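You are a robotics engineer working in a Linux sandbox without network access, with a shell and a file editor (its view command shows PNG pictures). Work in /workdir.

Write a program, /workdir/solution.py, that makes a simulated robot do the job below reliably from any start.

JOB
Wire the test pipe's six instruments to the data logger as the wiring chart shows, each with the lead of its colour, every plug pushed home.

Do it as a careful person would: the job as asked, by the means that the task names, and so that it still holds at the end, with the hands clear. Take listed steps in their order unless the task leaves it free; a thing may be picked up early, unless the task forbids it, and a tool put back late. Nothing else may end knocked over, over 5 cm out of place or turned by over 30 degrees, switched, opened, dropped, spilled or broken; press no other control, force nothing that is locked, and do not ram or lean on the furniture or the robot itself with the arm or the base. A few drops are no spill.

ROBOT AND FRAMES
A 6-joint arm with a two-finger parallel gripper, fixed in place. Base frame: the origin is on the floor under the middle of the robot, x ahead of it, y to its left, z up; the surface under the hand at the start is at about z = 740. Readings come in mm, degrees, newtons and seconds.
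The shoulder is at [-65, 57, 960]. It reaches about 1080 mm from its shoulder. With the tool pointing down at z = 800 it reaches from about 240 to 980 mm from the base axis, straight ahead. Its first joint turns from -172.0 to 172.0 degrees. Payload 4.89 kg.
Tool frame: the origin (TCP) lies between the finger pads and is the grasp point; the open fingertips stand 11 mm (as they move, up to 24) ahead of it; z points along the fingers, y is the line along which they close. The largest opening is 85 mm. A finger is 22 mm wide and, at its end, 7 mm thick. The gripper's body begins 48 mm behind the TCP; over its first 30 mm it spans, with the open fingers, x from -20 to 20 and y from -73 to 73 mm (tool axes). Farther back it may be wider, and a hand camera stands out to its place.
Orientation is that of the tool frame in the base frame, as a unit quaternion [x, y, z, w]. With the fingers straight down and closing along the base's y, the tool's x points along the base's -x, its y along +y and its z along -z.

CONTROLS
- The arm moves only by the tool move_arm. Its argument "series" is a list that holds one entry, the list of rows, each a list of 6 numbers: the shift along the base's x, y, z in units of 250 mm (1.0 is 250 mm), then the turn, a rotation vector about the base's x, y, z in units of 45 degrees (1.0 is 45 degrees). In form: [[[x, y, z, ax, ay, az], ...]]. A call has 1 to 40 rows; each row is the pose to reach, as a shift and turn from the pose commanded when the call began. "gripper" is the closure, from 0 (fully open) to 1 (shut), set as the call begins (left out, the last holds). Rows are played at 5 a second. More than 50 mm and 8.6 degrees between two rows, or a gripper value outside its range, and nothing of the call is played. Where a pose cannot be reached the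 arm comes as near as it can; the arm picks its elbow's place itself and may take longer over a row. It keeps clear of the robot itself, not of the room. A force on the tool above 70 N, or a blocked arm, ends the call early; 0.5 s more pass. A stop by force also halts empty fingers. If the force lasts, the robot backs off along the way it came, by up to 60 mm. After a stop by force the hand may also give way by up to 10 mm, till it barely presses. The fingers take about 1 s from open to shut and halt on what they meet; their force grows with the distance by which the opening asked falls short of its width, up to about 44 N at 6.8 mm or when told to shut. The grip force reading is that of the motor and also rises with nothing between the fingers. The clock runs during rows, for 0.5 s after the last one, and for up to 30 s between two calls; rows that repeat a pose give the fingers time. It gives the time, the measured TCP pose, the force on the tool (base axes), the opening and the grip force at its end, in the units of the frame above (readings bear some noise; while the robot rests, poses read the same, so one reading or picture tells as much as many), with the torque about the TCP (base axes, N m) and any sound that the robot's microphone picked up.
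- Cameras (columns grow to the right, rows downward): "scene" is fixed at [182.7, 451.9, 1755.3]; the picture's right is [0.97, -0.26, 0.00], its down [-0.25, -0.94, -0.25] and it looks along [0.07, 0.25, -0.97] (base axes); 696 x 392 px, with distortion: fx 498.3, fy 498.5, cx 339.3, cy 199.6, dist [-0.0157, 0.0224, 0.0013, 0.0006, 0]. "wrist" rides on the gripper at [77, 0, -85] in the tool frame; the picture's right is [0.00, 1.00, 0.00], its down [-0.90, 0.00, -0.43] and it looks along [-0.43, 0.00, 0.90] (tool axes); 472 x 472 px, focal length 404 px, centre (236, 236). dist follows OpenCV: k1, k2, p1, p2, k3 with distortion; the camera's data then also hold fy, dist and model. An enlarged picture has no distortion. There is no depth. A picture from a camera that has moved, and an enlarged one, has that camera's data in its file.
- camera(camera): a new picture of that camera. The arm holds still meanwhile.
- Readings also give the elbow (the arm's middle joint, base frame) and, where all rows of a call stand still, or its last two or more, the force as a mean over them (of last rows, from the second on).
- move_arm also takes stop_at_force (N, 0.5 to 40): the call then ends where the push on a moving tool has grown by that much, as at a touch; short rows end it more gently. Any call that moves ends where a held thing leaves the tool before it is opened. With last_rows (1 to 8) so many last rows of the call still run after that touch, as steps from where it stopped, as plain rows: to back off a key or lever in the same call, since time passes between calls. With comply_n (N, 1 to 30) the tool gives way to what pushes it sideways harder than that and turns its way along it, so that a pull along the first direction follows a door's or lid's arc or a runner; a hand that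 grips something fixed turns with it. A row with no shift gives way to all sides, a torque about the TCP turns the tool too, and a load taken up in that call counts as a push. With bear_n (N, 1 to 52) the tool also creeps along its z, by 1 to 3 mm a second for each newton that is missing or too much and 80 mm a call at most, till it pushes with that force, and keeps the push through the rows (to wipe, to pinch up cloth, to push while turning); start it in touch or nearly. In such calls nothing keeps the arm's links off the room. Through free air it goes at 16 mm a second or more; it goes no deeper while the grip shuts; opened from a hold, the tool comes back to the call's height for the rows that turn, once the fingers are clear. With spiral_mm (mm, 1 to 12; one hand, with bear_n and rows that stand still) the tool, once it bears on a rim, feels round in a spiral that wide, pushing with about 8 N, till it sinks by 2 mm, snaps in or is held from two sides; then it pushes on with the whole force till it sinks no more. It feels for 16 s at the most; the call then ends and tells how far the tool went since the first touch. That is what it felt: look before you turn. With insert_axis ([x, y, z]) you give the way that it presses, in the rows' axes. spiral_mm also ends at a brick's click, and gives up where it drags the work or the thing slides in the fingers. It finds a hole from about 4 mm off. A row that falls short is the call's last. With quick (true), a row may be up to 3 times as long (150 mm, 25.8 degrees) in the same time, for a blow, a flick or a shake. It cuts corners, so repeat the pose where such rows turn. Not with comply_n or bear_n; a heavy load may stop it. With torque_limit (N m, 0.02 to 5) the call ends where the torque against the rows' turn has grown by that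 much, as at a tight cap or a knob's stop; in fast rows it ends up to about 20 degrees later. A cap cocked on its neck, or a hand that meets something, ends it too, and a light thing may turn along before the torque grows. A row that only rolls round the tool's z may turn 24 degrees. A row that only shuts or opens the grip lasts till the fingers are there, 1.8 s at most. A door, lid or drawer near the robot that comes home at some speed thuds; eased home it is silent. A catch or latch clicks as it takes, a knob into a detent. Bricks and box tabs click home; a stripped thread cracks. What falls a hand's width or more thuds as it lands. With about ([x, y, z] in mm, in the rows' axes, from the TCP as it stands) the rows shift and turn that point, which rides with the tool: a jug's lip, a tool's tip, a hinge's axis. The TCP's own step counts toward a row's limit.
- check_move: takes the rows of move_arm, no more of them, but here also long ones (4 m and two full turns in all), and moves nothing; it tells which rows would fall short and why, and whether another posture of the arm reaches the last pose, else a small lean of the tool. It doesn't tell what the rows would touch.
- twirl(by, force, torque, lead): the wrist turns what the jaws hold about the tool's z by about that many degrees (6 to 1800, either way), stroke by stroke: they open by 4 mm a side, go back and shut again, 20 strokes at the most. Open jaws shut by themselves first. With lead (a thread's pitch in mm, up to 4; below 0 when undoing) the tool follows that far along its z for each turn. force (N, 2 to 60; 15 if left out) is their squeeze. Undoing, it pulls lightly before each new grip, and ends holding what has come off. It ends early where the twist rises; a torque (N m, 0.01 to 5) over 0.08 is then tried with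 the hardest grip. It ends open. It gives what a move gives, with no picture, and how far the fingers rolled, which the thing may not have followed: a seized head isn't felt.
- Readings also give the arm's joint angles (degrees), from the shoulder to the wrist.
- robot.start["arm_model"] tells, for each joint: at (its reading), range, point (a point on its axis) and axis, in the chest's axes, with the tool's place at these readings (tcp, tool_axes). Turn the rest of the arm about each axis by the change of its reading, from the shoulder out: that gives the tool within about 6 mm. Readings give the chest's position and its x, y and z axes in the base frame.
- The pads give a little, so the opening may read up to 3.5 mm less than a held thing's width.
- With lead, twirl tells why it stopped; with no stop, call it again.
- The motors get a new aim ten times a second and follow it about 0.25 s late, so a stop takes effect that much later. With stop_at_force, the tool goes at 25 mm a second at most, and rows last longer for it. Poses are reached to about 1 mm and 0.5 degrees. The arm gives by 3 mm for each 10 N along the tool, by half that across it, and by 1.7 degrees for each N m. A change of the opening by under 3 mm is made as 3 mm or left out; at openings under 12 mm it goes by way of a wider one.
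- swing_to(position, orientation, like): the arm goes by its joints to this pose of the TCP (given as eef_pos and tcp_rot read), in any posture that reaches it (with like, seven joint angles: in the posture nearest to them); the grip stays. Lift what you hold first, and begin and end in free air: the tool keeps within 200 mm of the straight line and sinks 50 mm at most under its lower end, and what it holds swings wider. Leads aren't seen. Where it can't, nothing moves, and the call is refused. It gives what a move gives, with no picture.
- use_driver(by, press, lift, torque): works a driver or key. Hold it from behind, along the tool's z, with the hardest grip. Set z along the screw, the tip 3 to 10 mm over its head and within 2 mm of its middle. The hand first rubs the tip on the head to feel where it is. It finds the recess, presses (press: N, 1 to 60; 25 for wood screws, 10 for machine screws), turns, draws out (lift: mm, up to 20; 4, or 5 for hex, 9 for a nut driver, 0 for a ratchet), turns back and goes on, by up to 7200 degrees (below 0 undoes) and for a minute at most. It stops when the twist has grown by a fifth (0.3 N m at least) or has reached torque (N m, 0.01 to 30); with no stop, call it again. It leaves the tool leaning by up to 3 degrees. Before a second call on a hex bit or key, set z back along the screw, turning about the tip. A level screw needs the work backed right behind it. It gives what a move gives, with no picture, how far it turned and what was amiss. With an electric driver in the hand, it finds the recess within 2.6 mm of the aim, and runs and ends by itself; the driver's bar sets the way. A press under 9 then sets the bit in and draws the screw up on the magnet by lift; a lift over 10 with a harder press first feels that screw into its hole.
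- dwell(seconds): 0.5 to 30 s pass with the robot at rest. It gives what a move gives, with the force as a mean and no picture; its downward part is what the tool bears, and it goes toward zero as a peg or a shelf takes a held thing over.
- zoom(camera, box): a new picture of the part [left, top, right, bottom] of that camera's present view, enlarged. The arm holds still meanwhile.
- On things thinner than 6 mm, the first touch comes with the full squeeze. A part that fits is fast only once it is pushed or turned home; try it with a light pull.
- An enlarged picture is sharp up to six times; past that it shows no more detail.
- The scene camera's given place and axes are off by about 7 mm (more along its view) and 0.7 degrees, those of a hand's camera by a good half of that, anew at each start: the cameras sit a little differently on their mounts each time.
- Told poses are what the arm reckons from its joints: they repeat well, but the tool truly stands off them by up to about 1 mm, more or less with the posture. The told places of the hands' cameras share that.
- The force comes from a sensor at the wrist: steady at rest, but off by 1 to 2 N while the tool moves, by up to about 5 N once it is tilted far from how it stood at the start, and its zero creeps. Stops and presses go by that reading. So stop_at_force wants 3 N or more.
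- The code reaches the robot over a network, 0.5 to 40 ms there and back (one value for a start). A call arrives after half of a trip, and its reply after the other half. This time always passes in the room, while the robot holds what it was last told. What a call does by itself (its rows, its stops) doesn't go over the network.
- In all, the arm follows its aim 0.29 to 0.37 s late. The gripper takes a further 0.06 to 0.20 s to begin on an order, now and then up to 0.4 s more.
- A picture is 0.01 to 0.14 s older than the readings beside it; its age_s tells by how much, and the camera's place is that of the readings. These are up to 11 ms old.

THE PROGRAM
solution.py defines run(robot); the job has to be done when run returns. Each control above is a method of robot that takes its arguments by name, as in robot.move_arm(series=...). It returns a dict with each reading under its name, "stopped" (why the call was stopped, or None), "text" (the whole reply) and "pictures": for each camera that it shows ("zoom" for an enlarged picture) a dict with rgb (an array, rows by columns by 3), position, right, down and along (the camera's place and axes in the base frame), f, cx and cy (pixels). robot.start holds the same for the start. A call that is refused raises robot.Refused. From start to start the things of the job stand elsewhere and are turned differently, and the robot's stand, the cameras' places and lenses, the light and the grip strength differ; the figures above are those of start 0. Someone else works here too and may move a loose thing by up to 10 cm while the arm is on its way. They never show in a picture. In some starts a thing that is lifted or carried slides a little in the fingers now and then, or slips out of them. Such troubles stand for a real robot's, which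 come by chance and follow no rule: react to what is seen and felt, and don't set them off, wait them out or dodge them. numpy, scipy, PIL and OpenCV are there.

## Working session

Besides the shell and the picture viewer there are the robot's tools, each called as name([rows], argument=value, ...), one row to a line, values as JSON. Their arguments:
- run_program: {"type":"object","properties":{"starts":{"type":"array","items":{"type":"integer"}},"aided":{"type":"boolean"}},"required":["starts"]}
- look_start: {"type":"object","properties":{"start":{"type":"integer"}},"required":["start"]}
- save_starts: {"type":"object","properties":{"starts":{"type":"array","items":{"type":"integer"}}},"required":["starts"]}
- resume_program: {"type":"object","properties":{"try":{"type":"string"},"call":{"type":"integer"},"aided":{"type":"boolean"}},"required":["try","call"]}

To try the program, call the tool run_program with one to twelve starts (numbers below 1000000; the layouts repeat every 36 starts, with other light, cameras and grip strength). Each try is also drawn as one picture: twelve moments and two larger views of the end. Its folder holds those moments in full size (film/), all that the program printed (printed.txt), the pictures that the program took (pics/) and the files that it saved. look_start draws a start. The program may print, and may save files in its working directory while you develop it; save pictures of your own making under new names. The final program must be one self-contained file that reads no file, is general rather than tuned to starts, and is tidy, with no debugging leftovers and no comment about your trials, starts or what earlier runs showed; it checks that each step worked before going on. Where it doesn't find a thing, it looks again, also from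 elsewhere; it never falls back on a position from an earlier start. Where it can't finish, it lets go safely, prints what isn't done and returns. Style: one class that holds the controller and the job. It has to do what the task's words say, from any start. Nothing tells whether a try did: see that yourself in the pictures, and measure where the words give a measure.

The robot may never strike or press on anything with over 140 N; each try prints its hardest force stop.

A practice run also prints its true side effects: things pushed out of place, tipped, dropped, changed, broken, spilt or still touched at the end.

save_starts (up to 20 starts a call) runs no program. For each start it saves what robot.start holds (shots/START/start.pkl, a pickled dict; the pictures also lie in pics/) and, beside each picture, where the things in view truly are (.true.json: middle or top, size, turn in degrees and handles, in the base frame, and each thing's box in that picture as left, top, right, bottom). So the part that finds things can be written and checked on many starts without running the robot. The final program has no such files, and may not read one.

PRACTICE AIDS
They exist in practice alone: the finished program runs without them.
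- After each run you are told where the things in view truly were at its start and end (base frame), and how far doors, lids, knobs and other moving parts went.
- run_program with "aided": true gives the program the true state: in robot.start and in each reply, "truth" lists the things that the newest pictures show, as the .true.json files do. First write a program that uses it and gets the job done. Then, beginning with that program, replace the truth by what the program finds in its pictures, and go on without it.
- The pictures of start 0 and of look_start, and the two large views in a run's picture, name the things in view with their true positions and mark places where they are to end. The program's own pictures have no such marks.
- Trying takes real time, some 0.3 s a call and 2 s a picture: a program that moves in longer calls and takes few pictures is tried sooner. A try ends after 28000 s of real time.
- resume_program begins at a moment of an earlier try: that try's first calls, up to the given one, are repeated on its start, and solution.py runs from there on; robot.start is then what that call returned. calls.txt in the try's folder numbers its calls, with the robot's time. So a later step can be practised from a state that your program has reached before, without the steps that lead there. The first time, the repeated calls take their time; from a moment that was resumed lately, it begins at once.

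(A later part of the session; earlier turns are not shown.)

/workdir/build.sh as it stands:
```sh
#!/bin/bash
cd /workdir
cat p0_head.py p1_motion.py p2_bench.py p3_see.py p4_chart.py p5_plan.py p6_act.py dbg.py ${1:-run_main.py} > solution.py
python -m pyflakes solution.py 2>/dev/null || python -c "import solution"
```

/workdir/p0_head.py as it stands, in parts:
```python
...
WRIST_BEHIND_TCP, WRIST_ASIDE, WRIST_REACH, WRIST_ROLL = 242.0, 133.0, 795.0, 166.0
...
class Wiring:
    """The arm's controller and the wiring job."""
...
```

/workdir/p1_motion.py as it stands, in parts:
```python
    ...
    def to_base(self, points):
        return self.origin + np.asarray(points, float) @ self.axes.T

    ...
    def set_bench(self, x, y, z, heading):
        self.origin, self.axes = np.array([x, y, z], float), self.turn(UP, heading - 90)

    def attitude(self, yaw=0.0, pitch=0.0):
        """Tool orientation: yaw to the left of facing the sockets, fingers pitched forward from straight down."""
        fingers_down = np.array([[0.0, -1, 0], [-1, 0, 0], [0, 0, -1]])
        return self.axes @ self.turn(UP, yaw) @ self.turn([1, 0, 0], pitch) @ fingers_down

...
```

run_program(starts=[31,14,34,27,56,50,81,91,9,22,2,7])

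```text
start 31: the program ran to its end; ended at 1130 s after 717 calls; force stops 0; side effects: none; picture: runs/024_start31/film.png
truly, at the start (base frame, mm): red lead middle [585.0, 696.0, 743.0]; red plug middle [696.0, 697.0, 746.0], turned -106.0 degrees; red plug middle [678.0, 635.0, 746.0], turned -106.0 degrees; yellow lead middle [568.0, 434.0, 743.0]; yellow plug middle [680.0, 420.0, 746.0], turned -114.0 degrees; yellow plug middle [655.0, 361.0, 746.0], turned -114.0 degrees; blue lead middle [461.0, 447.0, 743.0]; blue plug middle [563.0, 496.0, 746.0], turned -81.0 degrees; blue plug middle [572.0, 433.0, 747.0], turned -81.0 degrees; green lead middle [577.0, 22.0, 743.0]; green plug middle [689.0, 31.0, 746.0], turned -102.0 degrees; green plug middle [676.0, -32.0, 746.0], turned -102.0 degrees; orange lead middle [545.0, 247.0, 743.0]; orange plug middle [641.0, 304.0, 746.0], turned -76.0 degrees; orange plug middle [656.0, 241.0, 746.0], turned -76.0 degrees; white lead middle [575.0, 104.0, 743.0]
truly, at the end (base frame, mm): red lead middle [631.0, 514.0, 763.0]; red plug middle [731.0, 610.0, 789.0], turned -90.0 degrees; red plug middle [716.0, 410.0, 776.0], turned -90.0 degrees; yellow lead middle [627.0, 464.0, 763.0]; yellow plug middle [733.0, 550.0, 789.0], turned -90.0 degrees; yellow plug middle [718.0, 370.0, 776.0], turned -90.0 degrees; blue lead middle [631.0, 395.0, 762.0]; blue plug middle [733.0, 490.0, 789.0], turned -90.0 degrees; blue plug middle [717.0, 290.0, 776.0], turned -90.0 degrees; green lead middle [630.0, 227.0, 766.0]; green plug middle [718.0, 330.0, 776.0], turned -90.0 degrees; green plug middle [732.0, 130.0, 789.0], turned -90.0 degrees; orange lead middle [628.0, 155.0, 763.0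]; orange plug middle [716.0, 250.0, 776.0], turned -90.0 degrees; orange plug middle [731.0, 70.0, 789.0], turned -90.0 degrees; white lead middle [630.0, 107.0, 765.0]
setback: the green plug does not go into port 3
all six instruments are wired

start 14: the program ran to its end; ended at 988 s after 620 calls; force stops 0; side effects: none; picture: runs/024_start14/film.png
truly, at the start (base frame, mm): red lead middle [25.0, 856.0, 743.0]; red plug middle [107.0, 931.0, 746.0], turned -64.0 degrees; red plug middle [134.0, 873.0, 746.0], turned -64.0 degrees; yellow lead middle [190.0, 656.0, 743.0]; yellow plug middle [275.0, 731.0, 746.0], turned -65.0 degrees; yellow plug middle [302.0, 673.0, 746.0], turned -65.0 degrees; blue lead middle [85.0, 697.0, 743.0]; blue plug middle [173.0, 767.0, 746.0], turned -68.0 degrees; blue plug middle [197.0, 708.0, 746.0], turned -68.0 degrees; green lead middle [494.0, 392.0, 743.0]; green plug middle [591.0, 450.0, 746.0], turned -76.0 degrees; green plug middle [607.0, 388.0, 746.0], turned -76.0 degrees; orange lead middle [305.0, 519.0, 743.0]; orange plug middle [380.0, 601.0, 746.0], turned -59.0 degrees; orange plug middle [413.0, 546.0, 746.0], turned -59.0 degrees; white lead middle [371.0, 419.0, 743.0]
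truly, at the end (base frame, mm): red lead middle [189.0, 774.0, 762.0]; red plug middle [191.0, 913.0, 789.0], turned -45.0 degrees; red plug middle [322.0, 761.0, 776.0], turned -45.0 degrees; yellow lead middle [222.0, 736.0, 763.0]; yellow plug middle [235.0, 872.0, 789.0], turned -45.0 degrees; yellow plug middle [352.0, 734.0, 776.0], turned -45.0 degrees; blue lead middle [273.0, 688.0, 766.0]; blue plug middle [277.0, 829.0, 789.0], turned -45.0 degrees; blue plug middle [408.0, 677.0, 776.0], turned -45.0 degrees; green lead middle [392.0, 571.0, 762.0]; green plug middle [380.0, 705.0, 776.0], turned -45.0 degrees; green plug middle [532.0, 575.0, 789.0], turned -45.0 degrees; orange lead middle [440.0, 518.0, 764.0]; orange plug middle [435.0, 647.0, 776.0], turned -45.0 degrees; orange plug middle [573.0, 531.0, 789.0], turned -45.0 degrees; white lead middle [476.0, 486.0, 764.0]
all six instruments are wired

start 34: the program ran to its end; ended at 2173 s after 1521 calls; force stops 1, the hardest at 70 N; side effects: none; picture: runs/024_start34/film.png
truly, at the start (base frame, mm): red lead middle [567.0, 382.0, 743.0]; red plug middle [641.0, 467.0, 746.0], turned -58.0 degrees; red plug middle [672.0, 410.0, 746.0], turned -56.0 degrees; yellow lead middle [560.0, 107.0, 743.0]; yellow plug middle [637.0, 185.0, 746.0], turned -56.0 degrees; yellow plug middle [673.0, 132.0, 746.0], turned -56.0 degrees; blue lead middle [498.0, 300.0, 743.0]; blue plug middle [617.0, 287.0, 746.0], turned -110.0 degrees; blue plug middle [581.0, 243.0, 746.0], turned -101.0 degrees; green lead middle [575.0, -257.0, 743.0]; green plug middle [680.0, -216.0, 746.0], turned -85.0 degrees; green plug middle [686.0, -280.0, 746.0], turned -85.0 degrees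; orange lead middle [523.0, 19.0, 743.0]; orange plug middle [618.0, 83.0, 746.0], turned -71.0 degrees; orange plug middle [630.0, 25.0, 746.0], turned -69.0 degrees; white lead middle [550.0, 12.0, 747.0]
truly, at the end (base frame, mm): red lead middle [631.0, 314.0, 763.0]; red plug middle [731.0, 410.0, 789.0], turned -90.0 degrees; red plug middle [716.0, 210.0, 776.0], turned -90.0 degrees; yellow lead middle [628.0, 268.0, 762.0]; yellow plug middle [733.0, 350.0, 789.0], turned -90.0 degrees; yellow plug middle [718.0, 170.0, 776.0], turned -90.0 degrees; blue lead middle [630.0, 194.0, 765.0]; blue plug middle [732.0, 290.0, 789.0], turned -90.0 degrees; blue plug middle [718.0, 90.0, 776.0], turned -90.0 degrees; green lead middle [633.0, 21.0, 766.0]; green plug middle [717.0, 130.0, 776.0], turned -90.0 degrees; green plug middle [733.0, -70.0, 789.0], turned -90.0 degrees; orange lead middle [628.0, -44.0, 762.0]; orange plug middle [716.0, 50.0, 776.0], turned -90.0 degrees; orange plug middle [731.0, -130.0, 789.0], turned -90.0 degrees; white lead middle [249.0, 205.0, 744.0]
setback: the fingers met something on the way down
setback: the fingers met something on the way down
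setback: the fingers met something on the way down
setback: the fingers met something on the way down
setback: the fingers met something on the way down
setback: the fingers met something on the way down
setback: the fingers met something on the way down
setback: the fingers met something on the way down
setback: the fingers met something on the way down
setback: the fingers met something on the way down
setback: the fingers met something on the way down
setback: the fingers met something on the way down
setback: the fingers met something on the way down
setback: the fingers met something on the way down
setback: the fingers met something on the way down
setback: the fingers met something on the way down
setback: the fingers met something on the way down
setback: the fingers met something on the way down
setback: the fingers met something on the way down
setback: the fingers met something on the way down
setback: the fingers met something on the way down
setback: the fingers met something on the way down
setback: the fingers met something on the way down
setback: the fingers met something on the way down
setback: the fingers met something on the way down
setback: the fingers met something on the way down
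setback: the fingers met something on the way down
setback: the fingers met something on the way down
setback: the fingers met something on the way down
setback: the fingers met something on the way down
setback: the fingers met something on the way down
setback: the fingers met something on the way down
setback: the fingers met something on the way down
setback: the fingers met something on the way down
setback: the fingers met something on the way down
not wired: port 6, outlet temperature

start 27: the program ran to its end; ended at 2209 s after 1475 calls; force stops 0; side effects: none; picture: runs/024_start27/film.png
truly, at the start (base frame, mm): red lead middle [425.0, 526.0, 743.0]; red plug middle [536.0, 518.0, 746.0], turned -111.0 degrees; red plug middle [513.0, 459.0, 746.0], turned -111.0 degrees; yellow lead middle [492.0, 224.0, 744.0]; yellow plug middle [604.0, 224.0, 746.0], turned -106.0 degrees; yellow plug middle [587.0, 162.0, 746.0], turned -107.0 degrees; blue lead middle [466.0, 293.0, 744.0]; blue plug middle [570.0, 342.0, 746.0], turned -78.0 degrees; blue plug middle [573.0, 282.0, 746.0], turned -79.0 degrees; green lead middle [570.0, -103.0, 744.0]; green plug middle [684.0, -98.0, 747.0], turned -105.0 degrees; green plug middle [667.0, -160.0, 746.0], turned -105.0 degrees; orange lead middle [581.0, 234.0, 744.0]; orange plug middle [687.0, 263.0, 746.0], turned -92.0 degrees; orange plug middle [687.0, 200.0, 746.0], turned -92.0 degrees; white lead middle [566.0, -58.0, 744.0]
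truly, at the end (base frame, mm): red lead middle [631.0, 414.0, 763.0]; red plug middle [730.0, 510.0, 789.0], turned -90.0 degrees; red plug middle [716.0, 310.0, 776.0], turned -90.0 degrees; yellow lead middle [627.0, 361.0, 762.0]; yellow plug middle [733.0, 450.0, 789.0], turned -89.0 degrees; yellow plug middle [718.0, 270.0, 776.0], turned -90.0 degrees; blue lead middle [635.0, 304.0, 762.0]; blue plug middle [732.0, 391.0, 789.0], turned -90.0 degrees; blue plug middle [717.0, 190.0, 776.0], turned -91.0 degrees; green lead middle [656.0, 84.0, 762.0]; green plug middle [599.0, 78.0, 751.0], turned -55.0 degrees; green plug middle [732.0, 31.0, 789.0], turned -90.0 degrees; orange lead middle [624.0, 52.0, 772.0]; orange plug middle [684.0, 106.0, 756.0], turned -80.0 degrees; orange plug middle [731.0, -30.0, 789.0], turned -90.0 degrees; white lead middle [636.0, 17.0, 762.0]
setback: the orange plug sits badly in the fingers
setback: the fingers met something on the way down
setback: the fingers met something on the way down
setback: the fingers met something on the way down
setback: the white cord is not where it was seen
setback: the fingers met something on the way down
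setback: the fingers met something on the way down
setback: the fingers met something on the way down
setback: the fingers met something on the way down
setback: the fingers met something on the way down
setback: the white cord is not where it was seen
setback: the fingers met something on the way down
setback: the fingers met something on the way down
setback: the fingers met something on the way down
setback: the green cord is not where it was seen
setback: the fingers met something on the way down
setback: the fingers met something on the way down
setback: the fingers met something on the way down
setback: the green cord can't be taken near its middle
setback: the green cord can't be taken near its middle
setback: the green plug did not arrive (stopped in row 21: the force on the tool changed by as much as was asked; the commanded pose now lies on the row's line, as far along as the tool got)
setback: port 5 has lost its plug
setback: the green cord can't be taken anywhere
setback: the fingers met something on the way down
setback: the green cord can't be taken anywhere
setback: the orange cord can't be taken anywhere
setback: the green cord can't be taken anywhere
setback: the orange plug is not where it was seen
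setback: the orange cord is not where it was seen
setback: the green cord can't be taken anywhere
setback: the green cord can't be taken anywhere
setback: the orange cord is not where it was seen
setback: the green cord can't be taken anywhere
setback: the orange cord can't be taken anywhere
setback: the green cord can't be taken anywhere
setback: the orange cord can't be taken anywhere
not wired: port 3, port 5

start 56: the program ran to its end; ended at 1019 s after 648 calls; force stops 0; side effects: none; picture: runs/024_start56/film.png
truly, at the start (base frame, mm): red lead middle [74.0, 821.0, 743.0]; red plug middle [111.0, 925.0, 746.0], turned -36.0 degrees; red plug middle [163.0, 887.0, 746.0], turned -36.0 degrees; yellow lead middle [183.0, 601.0, 744.0]; yellow plug middle [217.0, 710.0, 746.0], turned -31.0 degrees; yellow plug middle [265.0, 675.0, 747.0], turned -29.0 degrees; blue lead middle [64.0, 751.0, 744.0]; blue plug middle [155.0, 817.0, 747.0], turned -72.0 degrees; blue plug middle [177.0, 756.0, 746.0], turned -70.0 degrees; green lead middle [490.0, 359.0, 743.0]; green plug middle [502.0, 471.0, 746.0], turned -22.0 degrees; green plug middle [561.0, 447.0, 746.0], turned -22.0 degrees; orange lead middle [254.0, 581.0, 744.0]; orange plug middle [340.0, 650.0, 746.0], turned -67.0 degrees; orange plug middle [364.0, 592.0, 746.0], turned -68.0 degrees; white lead middle [325.0, 488.0, 743.0]
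truly, at the end (base frame, mm): red lead middle [154.0, 809.0, 764.0]; red plug middle [156.0, 948.0, 789.0], turned -45.0 degrees; red plug middle [287.0, 796.0, 776.0], turned -45.0 degrees; yellow lead middle [186.0, 772.0, 763.0]; yellow plug middle [200.0, 907.0, 789.0], turned -45.0 degrees; yellow plug middle [317.0, 769.0, 776.0], turned -45.0 degrees; blue lead middle [238.0, 725.0, 762.0]; blue plug middle [242.0, 865.0, 789.0], turned -45.0 degrees; blue plug middle [373.0, 713.0, 776.0], turned -45.0 degrees; green lead middle [358.0, 606.0, 761.0]; green plug middle [345.0, 741.0, 776.0], turned -45.0 degrees; green plug middle [497.0, 610.0, 789.0], turned -45.0 degrees; orange lead middle [405.0, 553.0, 763.0]; orange plug middle [400.0, 682.0, 776.0], turned -43.0 degrees; orange plug middle [538.0, 566.0, 789.0], turned -45.0 degrees; white lead middle [441.0, 522.0, 763.0]
all six instruments are wired

start 50: the program ran to its end; ended at 1363 s after 873 calls; force stops 0; side effects: none; picture: runs/024_start50/film.png
truly, at the start (base frame, mm): red lead middle [25.0, 856.0, 743.0]; red plug middle [107.0, 931.0, 746.0], turned -64.0 degrees; red plug middle [134.0, 873.0, 746.0], turned -64.0 degrees; yellow lead middle [190.0, 656.0, 743.0]; yellow plug middle [275.0, 731.0, 746.0], turned -65.0 degrees; yellow plug middle [302.0, 673.0, 746.0], turned -65.0 degrees; blue lead middle [85.0, 697.0, 743.0]; blue plug middle [173.0, 767.0, 746.0], turned -68.0 degrees; blue plug middle [197.0, 708.0, 746.0], turned -68.0 degrees; green lead middle [494.0, 392.0, 743.0]; green plug middle [591.0, 450.0, 746.0], turned -76.0 degrees; green plug middle [607.0, 388.0, 746.0], turned -76.0 degrees; orange lead middle [305.0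, 519.0, 743.0]; orange plug middle [380.0, 601.0, 746.0], turned -59.0 degrees; orange plug middle [413.0, 546.0, 746.0], turned -59.0 degrees; white lead middle [371.0, 419.0, 743.0]
truly, at the end (base frame, mm): red lead middle [189.0, 774.0, 763.0]; red plug middle [192.0, 913.0, 789.0], turned -45.0 degrees; red plug middle [322.0, 761.0, 776.0], turned -45.0 degrees; yellow lead middle [222.0, 736.0, 764.0]; yellow plug middle [235.0, 872.0, 789.0], turned -45.0 degrees; yellow plug middle [352.0, 734.0, 776.0], turned -45.0 degrees; blue lead middle [274.0, 689.0, 764.0]; blue plug middle [277.0, 829.0, 789.0], turned -45.0 degrees; blue plug middle [408.0, 677.0, 776.0], turned -45.0 degrees; green lead middle [392.0, 571.0, 761.0]; green plug middle [380.0, 705.0, 776.0], turned -45.0 degrees; green plug middle [532.0, 574.0, 789.0], turned -45.0 degrees; orange lead middle [440.0, 518.0, 763.0]; orange plug middle [435.0, 647.0, 776.0], turned -45.0 degrees; orange plug middle [573.0, 531.0, 789.0], turned -45.0 degrees; white lead middle [476.0, 486.0, 765.0]
setback: the arm was held up (it fell short)
setback: the arm was held up (it fell short)
setback: the arm was held up (it fell short)
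setback: the arm was held up (it fell short)
setback: the arm was held up (it fell short)
setback: the arm was held up (it fell short)
setback: the fingers did not shut on what they were meant to
setback: the fingers did not shut on what they were meant to
setback: the white plug sits badly in the fingers
all six instruments are wired

start 81: the program ran to its end; ended at 1019 s after 626 calls; force stops 0; side effects: none; picture: runs/024_start81/film.png
truly, at the start (base frame, mm): red lead middle [117.0, 887.0, 743.0]; red plug middle [201.0, 960.0, 746.0], turned -66.0 degrees; red plug middle [227.0, 902.0, 746.0], turned -66.0 degrees; yellow lead middle [295.0, 596.0, 743.0]; yellow plug middle [346.0, 679.0, 746.0], turned -40.0 degrees; yellow plug middle [395.0, 638.0, 746.0], turned -40.0 degrees; blue lead middle [177.0, 592.0, 743.0]; blue plug middle [263.0, 665.0, 746.0], turned -67.0 degrees; blue plug middle [288.0, 606.0, 747.0], turned -66.0 degrees; green lead middle [650.0, 320.0, 743.0]; green plug middle [662.0, 432.0, 746.0], turned -22.0 degrees; green plug middle [721.0, 408.0, 746.0], turned -22.0 degrees; orange lead middle [435.0, 512.0, 743.0]; orange plug middle [459.0, 620.0, 746.0], turned -29.0 degrees; orange plug middle [515.0, 589.0, 746.0], turned -29.0 degrees; white lead middle [476.0, 368.0, 743.0]
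truly, at the end (base frame, mm): red lead middle [259.0, 774.0, 763.0]; red plug middle [262.0, 913.0, 789.0], turned -45.0 degrees; red plug middle [393.0, 761.0, 776.0], turned -45.0 degrees; yellow lead middle [289.0, 750.0, 766.0]; yellow plug middle [306.0, 872.0, 789.0], turned -45.0 degrees; yellow plug middle [423.0, 734.0, 776.0], turned -45.0 degrees; blue lead middle [344.0, 689.0, 764.0]; blue plug middle [348.0, 829.0, 789.0], turned -45.0 degrees; blue plug middle [479.0, 677.0, 776.0], turned -45.0 degrees; green lead middle [462.0, 570.0, 764.0]; green plug middle [451.0, 705.0, 776.0], turned -45.0 degrees; green plug middle [603.0, 575.0, 789.0], turned -45.0 degrees; orange lead middle [511.0, 519.0, 762.0]; orange plug middle [506.0, 647.0, 776.0], turned -45.0 degrees; orange plug middle [644.0, 531.0, 789.0], turned -45.0 degrees; white lead middle [547.0, 485.0, 765.0]
all six instruments are wired

start 91: the program ran to its end; ended at 38 s after 35 calls; force stops 0; side effects: none; picture: runs/024_start91/film.png
truly, at the start (base frame, mm): red lead middle [54.0, 789.0, 743.0]; red plug middle [97.0, 892.0, 746.0], turned -40.0 degrees; red plug middle [147.0, 851.0, 746.0], turned -40.0 degrees; yellow lead middle [210.0, 661.0, 744.0]; yellow plug middle [307.0, 723.0, 746.0], turned -72.0 degrees; yellow plug middle [320.0, 659.0, 746.0], turned -73.0 degrees; blue lead middle [163.0, 679.0, 744.0]; blue plug middle [196.0, 787.0, 746.0], turned -34.0 degrees; blue plug middle [248.0, 752.0, 747.0], turned -36.0 degrees; green lead middle [560.0, 298.0, 743.0]; green plug middle [561.0, 411.0, 746.0], turned -17.0 degrees; green plug middle [623.0, 392.0, 746.0], turned -17.0 degrees; orange lead middle [392.0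, 485.0, 744.0]; orange plug middle [382.0, 592.0, 746.0], turned -11.0 degrees; orange plug middle [445.0, 586.0, 747.0], turned -16.0 degrees; white lead middle [430.0, 489.0, 743.0]
truly, at the end (base frame, mm): red lead middle [54.0, 789.0, 743.0]; red plug middle [97.0, 892.0, 746.0], turned -40.0 degrees; red plug middle [147.0, 851.0, 746.0], turned -40.0 degrees; yellow lead middle [210.0, 661.0, 744.0]; yellow plug middle [307.0, 723.0, 746.0], turned -72.0 degrees; yellow plug middle [320.0, 659.0, 746.0], turned -73.0 degrees; blue lead middle [163.0, 679.0, 744.0]; blue plug middle [196.0, 787.0, 746.0], turned -34.0 degrees; blue plug middle [248.0, 752.0, 747.0], turned -36.0 degrees; green lead middle [560.0, 298.0, 743.0]; green plug middle [561.0, 411.0, 746.0], turned -17.0 degrees; green plug middle [623.0, 392.0, 746.0], turned -17.0 degrees; orange lead middle [392.0, 485.0, 744.0]; orange plug middle [382.0, 592.0, 746.0], turned -11.0 degrees; orange plug middle [445.0, 586.0, 747.0], turned -16.0 degrees; white lead middle [430.0, 489.0, 743.0]
setback: the arm was held up (it fell short)
setback: the arm was held up (it fell short)
setback: the arm was held up (it fell short)
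setback: the arm was held up (it fell short)
setback: the arm was held up (it fell short)
setback: the arm was held up (it fell short)
stopped: the data logger was not found
not wired: inlet pressure, inlet temperature, reference meter, port 1, port 2, port 3, port 4, port 5, port 6, test meter, outlet pressure, outlet temperature

start 9: the program ran to its end; ended at 1037 s after 645 calls; force stops 0; side effects: none; picture: runs/024_start9/film.png
truly, at the start (base frame, mm): red lead middle [117.0, 887.0, 743.0]; red plug middle [201.0, 960.0, 746.0], turned -66.0 degrees; red plug middle [227.0, 902.0, 746.0], turned -66.0 degrees; yellow lead middle [295.0, 596.0, 743.0]; yellow plug middle [346.0, 679.0, 746.0], turned -40.0 degrees; yellow plug middle [395.0, 638.0, 746.0], turned -40.0 degrees; blue lead middle [177.0, 592.0, 743.0]; blue plug middle [263.0, 665.0, 746.0], turned -67.0 degrees; blue plug middle [288.0, 606.0, 747.0], turned -66.0 degrees; green lead middle [650.0, 320.0, 743.0]; green plug middle [662.0, 432.0, 746.0], turned -22.0 degrees; green plug middle [721.0, 408.0, 746.0], turned -22.0 degrees; orange lead middle [435.0, 512.0, 743.0]; orange plug middle [459.0, 620.0, 746.0], turned -29.0 degrees; orange plug middle [515.0, 589.0, 746.0], turned -29.0 degrees; white lead middle [476.0, 368.0, 743.0]
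truly, at the end (base frame, mm): red lead middle [259.0, 774.0, 762.0]; red plug middle [262.0, 913.0, 789.0], turned -45.0 degrees; red plug middle [393.0, 761.0, 776.0], turned -45.0 degrees; yellow lead middle [289.0, 750.0, 765.0]; yellow plug middle [306.0, 872.0, 789.0], turned -45.0 degrees; yellow plug middle [423.0, 734.0, 776.0], turned -45.0 degrees; blue lead middle [344.0, 690.0, 763.0]; blue plug middle [348.0, 829.0, 789.0], turned -45.0 degrees; blue plug middle [479.0, 677.0, 776.0], turned -45.0 degrees; green lead middle [463.0, 571.0, 761.0]; green plug middle [451.0, 705.0, 776.0], turned -45.0 degrees; green plug middle [603.0, 575.0, 789.0], turned -45.0 degrees; orange lead middle [511.0, 518.0, 764.0]; orange plug middle [506.0, 647.0, 776.0], turned -45.0 degrees; orange plug middle [644.0, 531.0, 789.0], turned -45.0 degrees; white lead middle [547.0, 486.0, 763.0]
setback: the green plug sits badly in the fingers
all six instruments are wired

start 22: the program ran to its end; ended at 1036 s after 665 calls; force stops 0; side effects: none; picture: runs/024_start22/film.png
truly, at the start (base frame, mm): red lead middle [80.0, 849.0, 743.0]; red plug middle [178.0, 902.0, 746.0], turned -79.0 degrees; red plug middle [190.0, 839.0, 746.0], turned -79.0 degrees; yellow lead middle [241.0, 548.0, 743.0]; yellow plug middle [314.0, 634.0, 746.0], turned -57.0 degrees; yellow plug middle [349.0, 580.0, 746.0], turned -57.0 degrees; blue lead middle [119.0, 647.0, 743.0]; blue plug middle [199.0, 726.0, 746.0], turned -63.0 degrees; blue plug middle [229.0, 669.0, 746.0], turned -63.0 degrees; green lead middle [558.0, 350.0, 743.0]; green plug middle [601.0, 454.0, 746.0], turned -39.0 degrees; green plug middle [651.0, 414.0, 746.0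], turned -39.0 degrees; orange lead middle [333.0, 558.0, 744.0]; orange plug middle [409.0, 638.0, 746.0], turned -60.0 degrees; orange plug middle [441.0, 583.0, 746.0], turned -60.0 degrees; white lead middle [450.0, 387.0, 743.0]
truly, at the end (base frame, mm): red lead middle [224.0, 739.0, 763.0]; red plug middle [227.0, 877.0, 789.0], turned -45.0 degrees; red plug middle [358.0, 725.0, 776.0], turned -45.0 degrees; yellow lead middle [257.0, 702.0, 763.0]; yellow plug middle [271.0, 836.0, 789.0], turned -45.0 degrees; yellow plug middle [387.0, 699.0, 776.0], turned -45.0 degrees; blue lead middle [309.0, 654.0, 763.0]; blue plug middle [313.0, 794.0, 789.0], turned -45.0 degrees; blue plug middle [444.0, 642.0, 776.0], turned -45.0 degrees; green lead middle [426.0, 535.0, 766.0]; green plug middle [415.0, 670.0, 776.0], turned -45.0 degrees; green plug middle [567.0, 539.0, 789.0], turned -45.0 degrees; orange lead middle [476.0, 483.0, 763.0]; orange plug middle [471.0, 612.0, 776.0], turned -45.0 degrees; orange plug middle [609.0, 496.0, 789.0], turned -45.0 degrees; white lead middle [511.0, 450.0, 765.0]
setback: the orange plug sits badly in the fingers
all six instruments are wired

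start 2: the program ran to its end; ended at 1178 s after 794 calls; force stops 0; side effects: none; picture: runs/024_start2/film.png
truly, at the start (base frame, mm): red lead middle [128.0, 681.0, 743.0]; red plug middle [196.0, 770.0, 746.0], turned -54.0 degrees; red plug middle [233.0, 718.0, 746.0], turned -54.0 degrees; yellow lead middle [317.0, 596.0, 743.0]; yellow plug middle [372.0, 695.0, 746.0], turned -45.0 degrees; yellow plug middle [417.0, 650.0, 746.0], turned -45.0 degrees; blue lead middle [246.0, 689.0, 744.0]; blue plug middle [298.0, 787.0, 746.0], turned -44.0 degrees; blue plug middle [344.0, 743.0, 746.0], turned -44.0 degrees; green lead middle [645.0, 318.0, 743.0]; green plug middle [645.0, 431.0, 746.0], turned -17.0 degrees; green plug middle [706.0, 413.0, 746.0], turned -17.0 degrees; orange lead middle [398.0, 483.0, 743.0]; orange plug middle [429.0, 590.0, 746.0], turned -33.0 degrees; orange plug middle [483.0, 556.0, 747.0], turned -36.0 degrees; white lead middle [443.0, 476.0, 744.0]
truly, at the end (base frame, mm): red lead middle [259.0, 772.0, 769.0]; red plug middle [262.0, 913.0, 789.0], turned -45.0 degrees; red plug middle [393.0, 761.0, 776.0], turned -45.0 degrees; yellow lead middle [293.0, 737.0, 762.0]; yellow plug middle [306.0, 872.0, 789.0], turned -45.0 degrees; yellow plug middle [423.0, 734.0, 776.0], turned -45.0 degrees; blue lead middle [343.0, 689.0, 765.0]; blue plug middle [348.0, 829.0, 790.0], turned -45.0 degrees; blue plug middle [479.0, 677.0, 776.0], turned -45.0 degrees; green lead middle [462.0, 571.0, 761.0]; green plug middle [451.0, 705.0, 776.0], turned -45.0 degrees; green plug middle [603.0, 574.0, 788.0], turned -45.0 degrees; orange lead middle [511.0, 518.0, 763.0]; orange plug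 middle [506.0, 648.0, 776.0], turned -45.0 degrees; orange plug middle [644.0, 531.0, 789.0], turned -45.0 degrees; white lead middle [547.0, 486.0, 763.0]
setback: the sockets are not where the bench seemed to be
setback: the blue plug is not where it was seen
setback: the blue plug does not go into reference meter
setback: the orange plug did not arrive (stopped in row 8: the held thing left the tool; the commanded pose is now the measured one)
all six instruments are wired

start 7: the program ran to its end; ended at 986 s after 630 calls; force stops 0; side effects: none; picture: runs/024_start7/film.png
truly, at the start (base frame, mm): red lead middle [143.0, 729.0, 743.0]; red plug middle [133.0, 840.0, 746.0], turned -12.0 degrees; red plug middle [195.0, 827.0, 746.0], turned -12.0 degrees; yellow lead middle [305.0, 623.0, 743.0]; yellow plug middle [374.0, 713.0, 746.0], turned -54.0 degrees; yellow plug middle [412.0, 662.0, 746.0], turned -54.0 degrees; blue lead middle [201.0, 644.0, 743.0]; blue plug middle [222.0, 755.0, 746.0], turned -28.0 degrees; blue plug middle [279.0, 725.0, 746.0], turned -28.0 degrees; green lead middle [614.0, 334.0, 743.0]; green plug middle [604.0, 447.0, 746.0], turned -11.0 degrees; green plug middle [667.0, 434.0, 746.0], turned -11.0 degrees; orange lead middle [399.0, 514.0, 743.0]; orange plug middle [454.0, 610.0, 746.0], turned -41.0 degrees; orange plug middle [470.0, 586.0, 746.0], turned -28.0 degrees; white lead middle [495.0, 495.0, 743.0]
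truly, at the end (base frame, mm): red lead middle [259.0, 774.0, 762.0]; red plug middle [262.0, 913.0, 789.0], turned -45.0 degrees; red plug middle [393.0, 761.0, 776.0], turned -45.0 degrees; yellow lead middle [292.0, 736.0, 763.0]; yellow plug middle [306.0, 872.0, 789.0], turned -45.0 degrees; yellow plug middle [423.0, 734.0, 776.0], turned -45.0 degrees; blue lead middle [344.0, 690.0, 763.0]; blue plug middle [348.0, 829.0, 789.0], turned -45.0 degrees; blue plug middle [479.0, 677.0, 776.0], turned -45.0 degrees; green lead middle [463.0, 571.0, 761.0]; green plug middle [451.0, 705.0, 776.0], turned -45.0 degrees; green plug middle [603.0, 574.0, 789.0], turned -45.0 degrees; orange lead middle [511.0, 518.0, 763.0]; orange plug middle [506.0, 647.0, 776.0], turned -45.0 degrees; orange plug middle [644.0, 531.0, 789.0], turned -45.0 degrees; white lead middle [547.0, 486.0, 763.0]
all six instruments are wired
```

```bash
cd /workdir; cat runs/024_start91/log.txt | cut -c1-260; head -40 runs/024_start91/calls.txt | cut -c1-200; echo; head -30 runs/024_start50/log.txt | cut -c1-260; python - <<'E'
import pickle
for k in (91,50,14,19,55):
    s=pickle.load(open(f'/workdir/shots/{k}/start.pkl','rb')); print(k,s['eef_pos'],s['joint angles'],s['chest position'],s['arm_model']['point'][0], s['elbow'])
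E
```

```text
[2 v0]   resync [ 4.000e-01  1.000e-01 -1.177e+02] ["out of reach, approached as far as the arm can: row 3 (row 3: the arm would meet the robot's body; short by 18.0 mm and 6.0 degrees)"]
[8 v0]   resync [ 20.1 -39.7 -84.5] ["out of reach, approached as far as the arm can: row 8 (row 8: the arm would meet the robot's body; short by 6.0 mm and 4.0 degrees)"]
[14 v0]   resync [  7.3 -35.8 -99.6] ["out of reach, approached as far as the arm can: row 6 (row 6: the arm would meet the robot's body; short by 7.0 mm and 7.0 degrees)"]
[20 v0]   resync [  13.2  -15.6 -109.9] ["out of reach, approached as far as the arm can: row 4 (row 4: the arm would meet the robot's body; short by 10.0 mm and 4.0 degrees)"]
[25 v0]   resync [  0.    0.6 -95.5] ["out of reach, approached as far as the arm can: row 4 (row 4: the arm would meet the robot's body; short by 7.0 mm and 9.0 degrees)"]
[30 v0]   resync [-1.000e-01  1.000e-01 -1.162e+02] ["out of reach, approached as far as the arm can: row 2 (row 2: the arm would meet the robot's body; short by 3.0 mm and 1.0 degrees)"]
[38 v0] END ['inlet pressure', 'inlet temperature', 'reference meter', 'port 1', 'port 2', 'port 3', 'port 4', 'port 5', 'port 6', 'test meter', 'outlet pressure', 'outlet temperature']
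1 1.9 s move_arm
2 2.9 s dwell
3 3.7 s move_arm
4 4.7 s swing_to
5 5.8 s dwell
6 8.0 s move_arm
7 9.0 s dwell
8 9.8 s move_arm
9 11.4 s swing_to
10 12.4 s dwell
11 14.3 s move_arm
12 15.3 s dwell
13 16.1 s move_arm
14 17.5 s swing_to
15 18.5 s dwell
16 20.0 s move_arm
17 21.0 s dwell
18 21.8 s move_arm
19 22.8 s swing_to
20 23.9 s dwell
21 25.3 s move_arm
22 26.3 s dwell
23 27.1 s move_arm
24 28.2 s swing_to
25 29.3 s dwell
26 30.3 s move_arm
27 31.3 s dwell
28 32.1 s move_arm
29 33.1 s swing_to
30 34.1 s dwell
31 35.0 s move_arm
32 35.8 s move_arm
33 36.6 s move_arm
34 37.5 s swing_to
35 38.5 s dwell

[4 v1] bench [406. 680.] 0.96 [425. 702.  44.]
[5 v1]   resync [-3.273e+02 -5.200e+01 -3.000e-01] ["out of reach, approached as far as the arm can: row 1 (row 1: the arm would meet the robot's body; short by 28.0 mm and 2.0 degrees)"]
[13 v2] bench [418. 668.] 0.96 [428. 702.  44.]
[14 v2]   resync [-310.   -48.5   -0.5] ["out of reach, approached as far as the arm can: row 1 (row 1: the arm would meet the robot's body; short by 8.0 mm and 1.0 degrees)"]
[22 v2]   resync [  3.8  -9.4 -43.6] ["out of reach, approached as far as the arm can: row 12 (row 12: the arm would meet the robot's body; short by 4.0 mm and 3.0 degrees)"]
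[30 v2]   resync [  0.7  -5.8 -69.7] ["out of reach, approached as far as the arm can: row 11 (row 11: the arm would meet the robot's body; short by 4.0 mm and 4.0 degrees)"]
[37 v2]   resync [  0.1  -0.2 -52. ] ["out of reach, approached as far as the arm can: row 7 (row 7: the arm would meet the robot's body; short by 5.0 mm and 2.0 degrees)"]
[44 v2]   resync [ -0.4   0.4 -62.8] ["out of reach, approached as far as the arm can: row 10 (row 10: the arm would meet the robot's body; short by 3.0 mm and 4.0 degrees)"]
[52 v3] bench [475. 644.] 0.94 [429. 701.  45.]
[56 v4] bench [475. 644.] 0.93 [410. 702.  44.]
[60 v5] gauge 6 0.06 [407.6 704.1 740.2] [ 0.   -0.61  0.3   0.02 -0.11 -0.22]
[64 v6] gauge 3 0.05 [408.  704.1 740.1] [-0.07 -0.09  0.67  0.12 -0.11 -0.45]
[69 v7] gauge 4 0.04 [402.  700.  739.9] [ 1.32 -2.31 -5.52  0.37 -0.13 -0.46]
[73 v8] gauge 4 0.06 [402.4 699.2 740.5] [ 0.77 -1.23 -5.96  0.5  -0.19 -0.46]
[76 v9] gauge 4 0.1 [402.4 698.9 740. ] [ 0.53 -1.06 -5.79  0.67 -0.18 -0.42]
[79 v10] gauge 3 0.17 [402.2 699.2 739. ] [ 1.29 -0.52 -5.05  0.96 -0.31 -0.29]
[83 v11] chart 12.83
[83 v11] chart 0.37
[94 v14] places r(-372,-47,-19|0.99) r(-312,-68,-19|0.98) o(55,-87,-14|0.99) o(117,-103,-15|0.98) y(-52,-93,-19|0.99) y(-112,-71,-20|0.98) g(309,-46,-30|0.97) g(364,-79,-31|0.96) b(-152,-143,-23|0.98) b(-211,-118,-24|0.97) w(154,-113,-6|0.98) w(216,-119,-5|0.9
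[94 v14] draw blue 0.0 [-251. -293.    2.] 62 -205
[108 v15] grasp [-250.5 -290.3   24.9] 0.4 [-0.3 -1.2  5.3] [-0.6 -0.8  5.5] 3.1 35.4
[115 v15] drawn [-205. -411.   41.] [0.1 0.2 0.4] 3.1
[129 v18] places r(-372,-47,-19|0.98) r(-312,-68,-19|0.98) o(117,-103,-15|0.99) o(55,-87,-16|0.98) y(-53,-93,-19|0.99) y(-113,-71,-19|0.99) g(309,-46,-30|0.97) g(364,-79,-31|0.95) b(-239,-244,-5|0.98) b(-174,-240,4|0.97) w(153,-113,-5|0.98) w(217,-119,-5|0.97)
[129 v18] draw white 0.0 [ 171. -293.    2.] 86 174
[142 v19]   call: stopped in row 17: the force on the tool changed b None [0.2 0.3 1. ]
[143 v19] grasp [ 171.1 -291.1   25.2] 0.4 [0.2 0.3 1. ] [0.1 0.5 0.7] 3.1 35.7
[149 v19] drawn [ 174. -411.   41.] [0.3 0.2 0.3] 3.1
[165 v22] places r(-372,-47,-19|0.99) r(-312,-68,-19|0.99) o(117,-103,-15|0.99) o(55,-87,-15|0.98) y(-53,-93,-19|0.98) y(-112,-71,-20|0.98) g(309,-46,-31|0.96) g(364,-79,-31|0.95) b(-239,-244,-6|0.98) b(-174,-240,4|0.97) w(226,-243,-5|0.97) w(127,-242,1|0.94) 
[165 v22] draw orange 0.0 [  37. -266.    2.] 72 58
[178 v23]   call: stopped in row 17: the force on the tool changed b None [0.1 0.6 1.3]
91 [-127.3, 417.0, 1059.9] [97.1, -6.3, 0.0, 108.1, 101.8, 89.9, 97.0] [-0.1, 0.1, 960.2] [60.0, 0.0, 0.0] [59.0, -47.2, 1382.0]
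50 [-110.6, 458.9, 1052.5] [94.5, -1.4, 0.0, 104.7, 103.3, 90.0, 94.5] [-0.2, 0.1, 960.1] [60.0, 0.0, 0.0] [54.0, -11.0, 1385.0]
14 [45.1, 455.5, 1033.3] [74.8, -5.6, 0.0, 111.6, 106.0, 90.0, 74.8] [-0.0, -0.1, 959.9] [60.0, 0.0, 0.0] [42.0, -37.9, 1383.1]
19 [145.5, 480.5, 1035.4] [64.0, -1.0, 0.0, 106.9, 105.9, 90.0, 63.9] [-0.0, 0.1, 960.0] [60.0, 0.0, 0.0] [50.0, -3.9, 1385.0]
55 [470.6, 203.8, 1052.9] [9.4, -5.9, 0.0, 108.9, 103.0, 90.0, 9.3] [0.1, -0.0, 960.1] [60.0, 0.0, 0.0] [16.1, -0.0, 1383.1]
```

View /workdir/runs/024_start91/film.png

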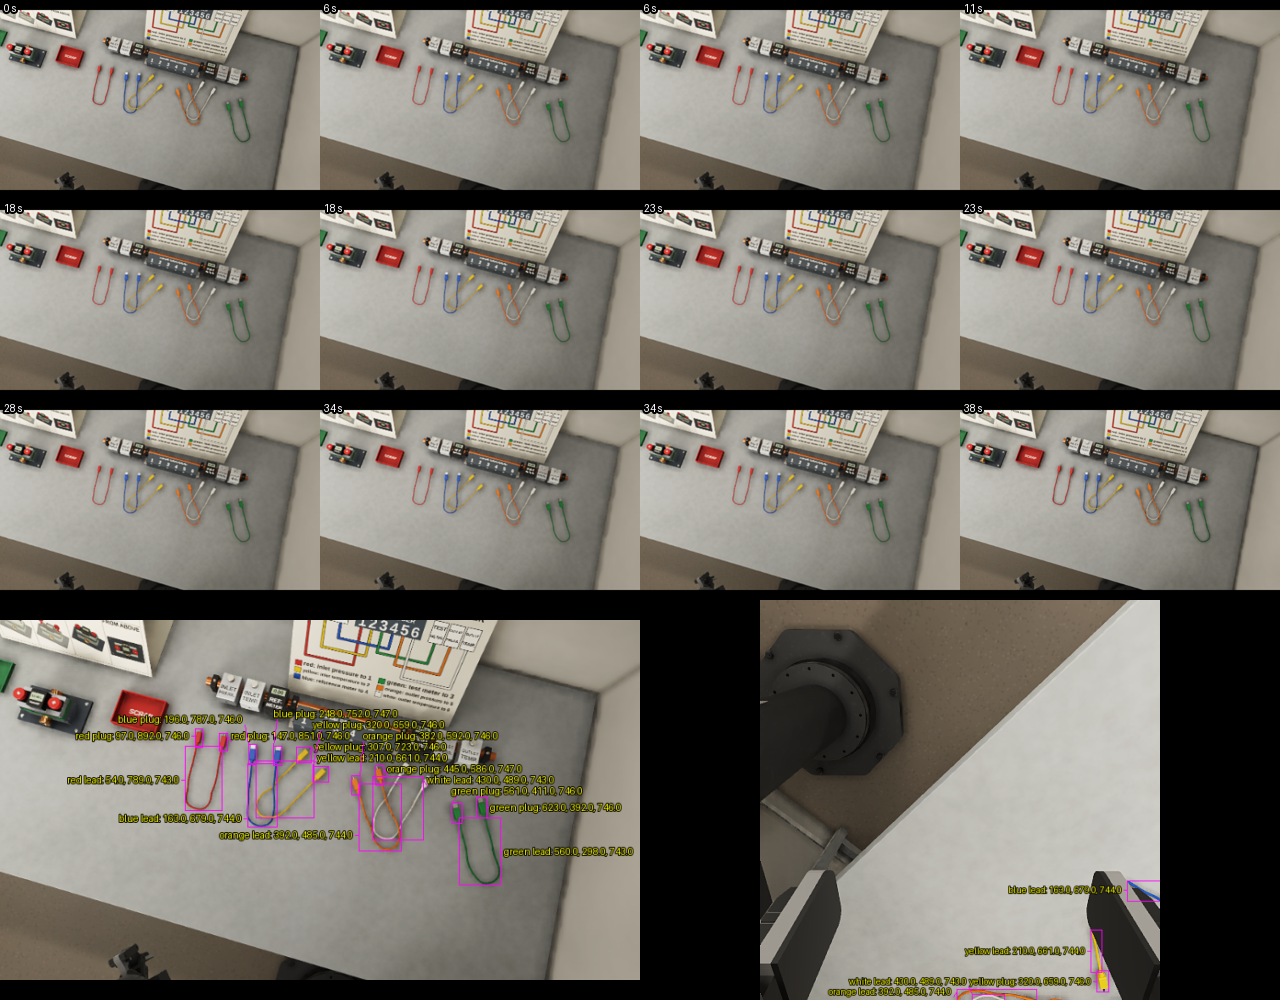

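```bash
cd /workdir && cat > run_probe.py <<'E'


def run(robot):
    import re
    w = Wiring(robot)
    def elev(pos, rot):
        wrist = pos - WRIST_BEHIND_TCP * rot[:, 2] - w.arm_base
        outward = np.sqrt(max(wrist[0] ** 2 + wrist[1] ** 2 - WRIST_ASIDE ** 2, 0.0))
        lean = np.arctan2(rot[:2, 2] @ wrist[:2] / np.linalg.norm(wrist[:2]), -rot[2, 2])
        a, b = outward - 100 * np.cos(lean), wrist[2] - 100 * np.sin(lean)
        d = np.hypot(a, b)
        return np.degrees(np.arctan2(b, a) + np.arccos((425**2 + d*d - 392**2) / (850 * d))), d
    print("start", elev(w.pos, w.rot), robot.start["joint angles"])
    first = True
    for bearing in (110, 90, 70, 45, 20, 0, -25):
        for height, pitch in ((470, 30), (470, 10), (368, -15), (300, 45), (310, 0), (140, 0), (30, 0)):
            w.set_bench(w.arm_base[0], w.arm_base[1], 740, bearing)
            rot = w.attitude(0, pitch)
            poses = [w.to_base((0, d, height)) for d in range(680, 199, -15)]
            rows = [[*((p - w.pos) / 250).tolist(), *(Rotation.from_matrix(rot @ w.rot.T).as_rotvec(degrees=True) / 45).tolist()] for p in poses]
            try:
                r = robot.check_move(series=[rows])
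            except robot.Refused as e:
                print("refused", e); continue
            if first: print(r["text"][:900]); print(list(r)); first = False
            m = re.findall(r"row (\d+): ([^;)]*)", r["text"])
            if m:
                k = int(m[0][0]) - 1
                print(bearing, height, pitch, "first bad", 680 - 15 * k, np.round(elev(poses[k], rot)), m[0][1][:50])
            else:
                print(bearing, height, pitch, r["text"][:150])
E
./build.sh run_probe.py
```

```text
(no output)
```

run_program(starts=[91])

```text
start 91: the program ran to its end; ended at 1 s after 49 calls; force stops 0; side effects: none; picture: runs/025_start91/film.png
truly, at the start (base frame, mm): red lead middle [54.0, 789.0, 743.0]; red plug middle [97.0, 892.0, 746.0], turned -40.0 degrees; red plug middle [147.0, 851.0, 746.0], turned -40.0 degrees; yellow lead middle [210.0, 661.0, 744.0]; yellow plug middle [307.0, 723.0, 746.0], turned -72.0 degrees; yellow plug middle [320.0, 659.0, 746.0], turned -73.0 degrees; blue lead middle [163.0, 679.0, 744.0]; blue plug middle [196.0, 787.0, 746.0], turned -34.0 degrees; blue plug middle [248.0, 752.0, 747.0], turned -36.0 degrees; green lead middle [560.0, 298.0, 743.0]; green plug middle [561.0, 411.0, 746.0], turned -17.0 degrees; green plug middle [623.0, 392.0, 746.0], turned -17.0 degrees; orange lead middle [392.0, 485.0, 744.0]; orange plug middle [382.0, 592.0, 746.0], turned -11.0 degrees; orange plug middle [445.0, 586.0, 747.0], turned -16.0 degrees; white lead middle [430.0, 489.0, 743.0]
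truly, at the end (base frame, mm): red lead middle [54.0, 789.0, 743.0]; red plug middle [97.0, 892.0, 746.0], turned -40.0 degrees; red plug middle [147.0, 851.0, 746.0], turned -40.0 degrees; yellow lead middle [210.0, 661.0, 744.0]; yellow plug middle [307.0, 723.0, 746.0], turned -72.0 degrees; yellow plug middle [320.0, 659.0, 746.0], turned -73.0 degrees; blue lead middle [163.0, 679.0, 744.0]; blue plug middle [196.0, 787.0, 746.0], turned -34.0 degrees; blue plug middle [248.0, 752.0, 747.0], turned -36.0 degrees; green lead middle [560.0, 298.0, 743.0]; green plug middle [561.0, 411.0, 746.0], turned -17.0 degrees; green plug middle [623.0, 392.0, 746.0], turned -17.0 degrees; orange lead middle [392.0, 485.0, 744.0]; orange plug middle [382.0, 592.0, 746.0], turned -11.0 degrees; orange plug middle [445.0, 586.0, 747.0], turned -16.0 degrees; white lead middle [430.0, 489.0, 743.0]
 first bad 305 [108. 238.] the arm would meet the robot's body
90 30 0 first bad 260 [ 90. 134.] the arm would meet the robot's body
70 470 30 first bad 500 [107. 489.] the arm would meet the robot's body
70 470 10 first bad 425 [107. 538.] the arm would meet the robot's body
70 368 -15 first bad 320 [108. 485.] the arm would meet the robot's body
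70 300 45 first bad 455 [110. 255.] the arm would meet the robot's body
70 310 0 first bad 380 [108. 419.] the arm would meet the robot's body
70 140 0 first bad 290 [112. 226.] the arm would meet the robot's body
70 30 0 first bad 260 [ 90. 134.] the arm would meet the robot's body
45 470 30 first bad 245 [157. 418.] the arm can't take that pose from this posture
45 470 10 every row is in reach
45 368 -15 every row is in reach
45 300 45 first bad 290 [178. 194.] the arm can't take that pose from this posture
45 310 0 every row is in reach
45 140 0 every row is in reach
45 30 0 first bad 260 [ 90. 134.] the arm would meet the robot's body
20 470 30 first bad 680 [ 81. 613.] the arm would meet the robot's body
20 470 10 first bad 680 [ 71. 706.] the arm would meet the robot's body
20 368 -15 first bad 680 [ 54. 754.] the arm would meet the robot's body
20 300 45 first bad 680 [ 76. 457.] the arm would meet the robot's body
20 310 0 first bad 680 [ 65. 657.] the arm would meet the robot's body
20 140 0 first bad 680 [ 58. 590.] the arm would meet the robot's body
20 30 0 first bad 680 [ 49. 569.] the arm would meet the robot's body
0 470 30 first bad 680 [ 81. 613.] the arm would meet the robot's body
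0 470 10 first bad 680 [ 71. 706.] the arm would meet the robot's body
0 368 -15 first bad 680 [ 54. 754.] the arm would meet the robot's body
0 300 45 first bad 680 [ 76. 457.] the arm would meet the robot's body
0 310 0 first bad 680 [ 65. 657.] the arm would meet the robot's body
0 140 0 first bad 680 [ 58. 590.] the arm would meet the robot's body
0 30 0 first bad 680 [ 49. 569.] the arm would meet the robot's body
-25 470 30 first bad 680 [ 81. 613.] the arm would meet the robot's body
-25 470 10 first bad 680 [ 71. 706.] the arm would meet the robot's body
-25 368 -15 first bad 680 [ 54. 754.] the arm would meet the robot's body
-25 300 45 first bad 680 [ 76. 457.] the arm would meet the robot's body
-25 310 0 first bad 680 [ 65. 657.] the arm would meet the robot's body
-25 140 0 first bad 680 [ 58. 590.] the arm would meet the robot's body
-25 30 0 first bad 680 [ 49. 569.] the arm would meet the robot's body
```

```bash
cd /workdir && ./build.sh; head -24 runs/025_start91/printed.txt | cut -c1-700
```

```text
start (np.float64(96.23139529176352), np.float64(480.3294462907096)) [97.1, -6.3, 0.0, 108.1, 101.8, 89.9, 97.0]
would fall short: row 10, 11, 12, 13, 14, 15, 16, 17, 18, 19, 20, 21, 22, 23, 24, 25, 26, 27, 28, 29, 30, 31, 32, 33 (row 10: the arm would meet the robot's body; short by 11.0 mm and 0.0 degrees; no clear posture reaches the last pose from here; it does with the tool turned by [-14.0, -5.0, 0.0] degrees about the base axes)
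['stopped', 'text', 'would fall short', 'pictures']
110 470 30 first bad 545 [100. 517.] the arm would meet the robot's body
110 470 10 first bad 470 [101. 563.] the arm would meet the robot's body
110 368 -15 first bad 365 [101. 512.] the arm would meet the robot's body
110 300 45 first bad 500 [101. 292.] the arm would meet the robot's body
110 310 0 first bad 425 [101. 450.] the arm would meet the robot's body
110 140 0 first bad 335 [102. 263.] the arm would meet the robot's body
110 30 0 first bad 260 [ 90. 134.] the arm would meet the robot's body
90 470 30 first bad 500 [107. 489.] the arm would meet the robot's body
90 470 10 first bad 425 [107. 538.] the arm would meet the robot's body
90 368 -15 first bad 320 [108. 485.] the arm would meet the robot's body
90 300 45 first bad 470 [107. 267.] the arm would meet the robot's body
90 310 0 first bad 380 [108. 419.] the arm would meet the robot's body
90 140 0 first bad 305 [108. 238.] the arm would meet the robot's body
90 30 0 first bad 260 [ 90. 134.] the arm would meet the robot's body
70 470 30 first bad 500 [107. 489.] the arm would meet the robot's body
70 470 10 first bad 425 [107. 538.] the arm would meet the robot's body
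70 368 -15 first bad 320 [108. 485.] the arm would meet the robot's body
70 300 45 first bad 455 [110. 255.] the arm would meet the robot's body
70 310 0 first bad 380 [108. 419.] the arm would meet the robot's body
70 140 0 first bad 290 [112. 226.] the arm would meet the robot's body
70 30 0 first bad 260 [ 90. 134.] the arm would meet the robot's body
```

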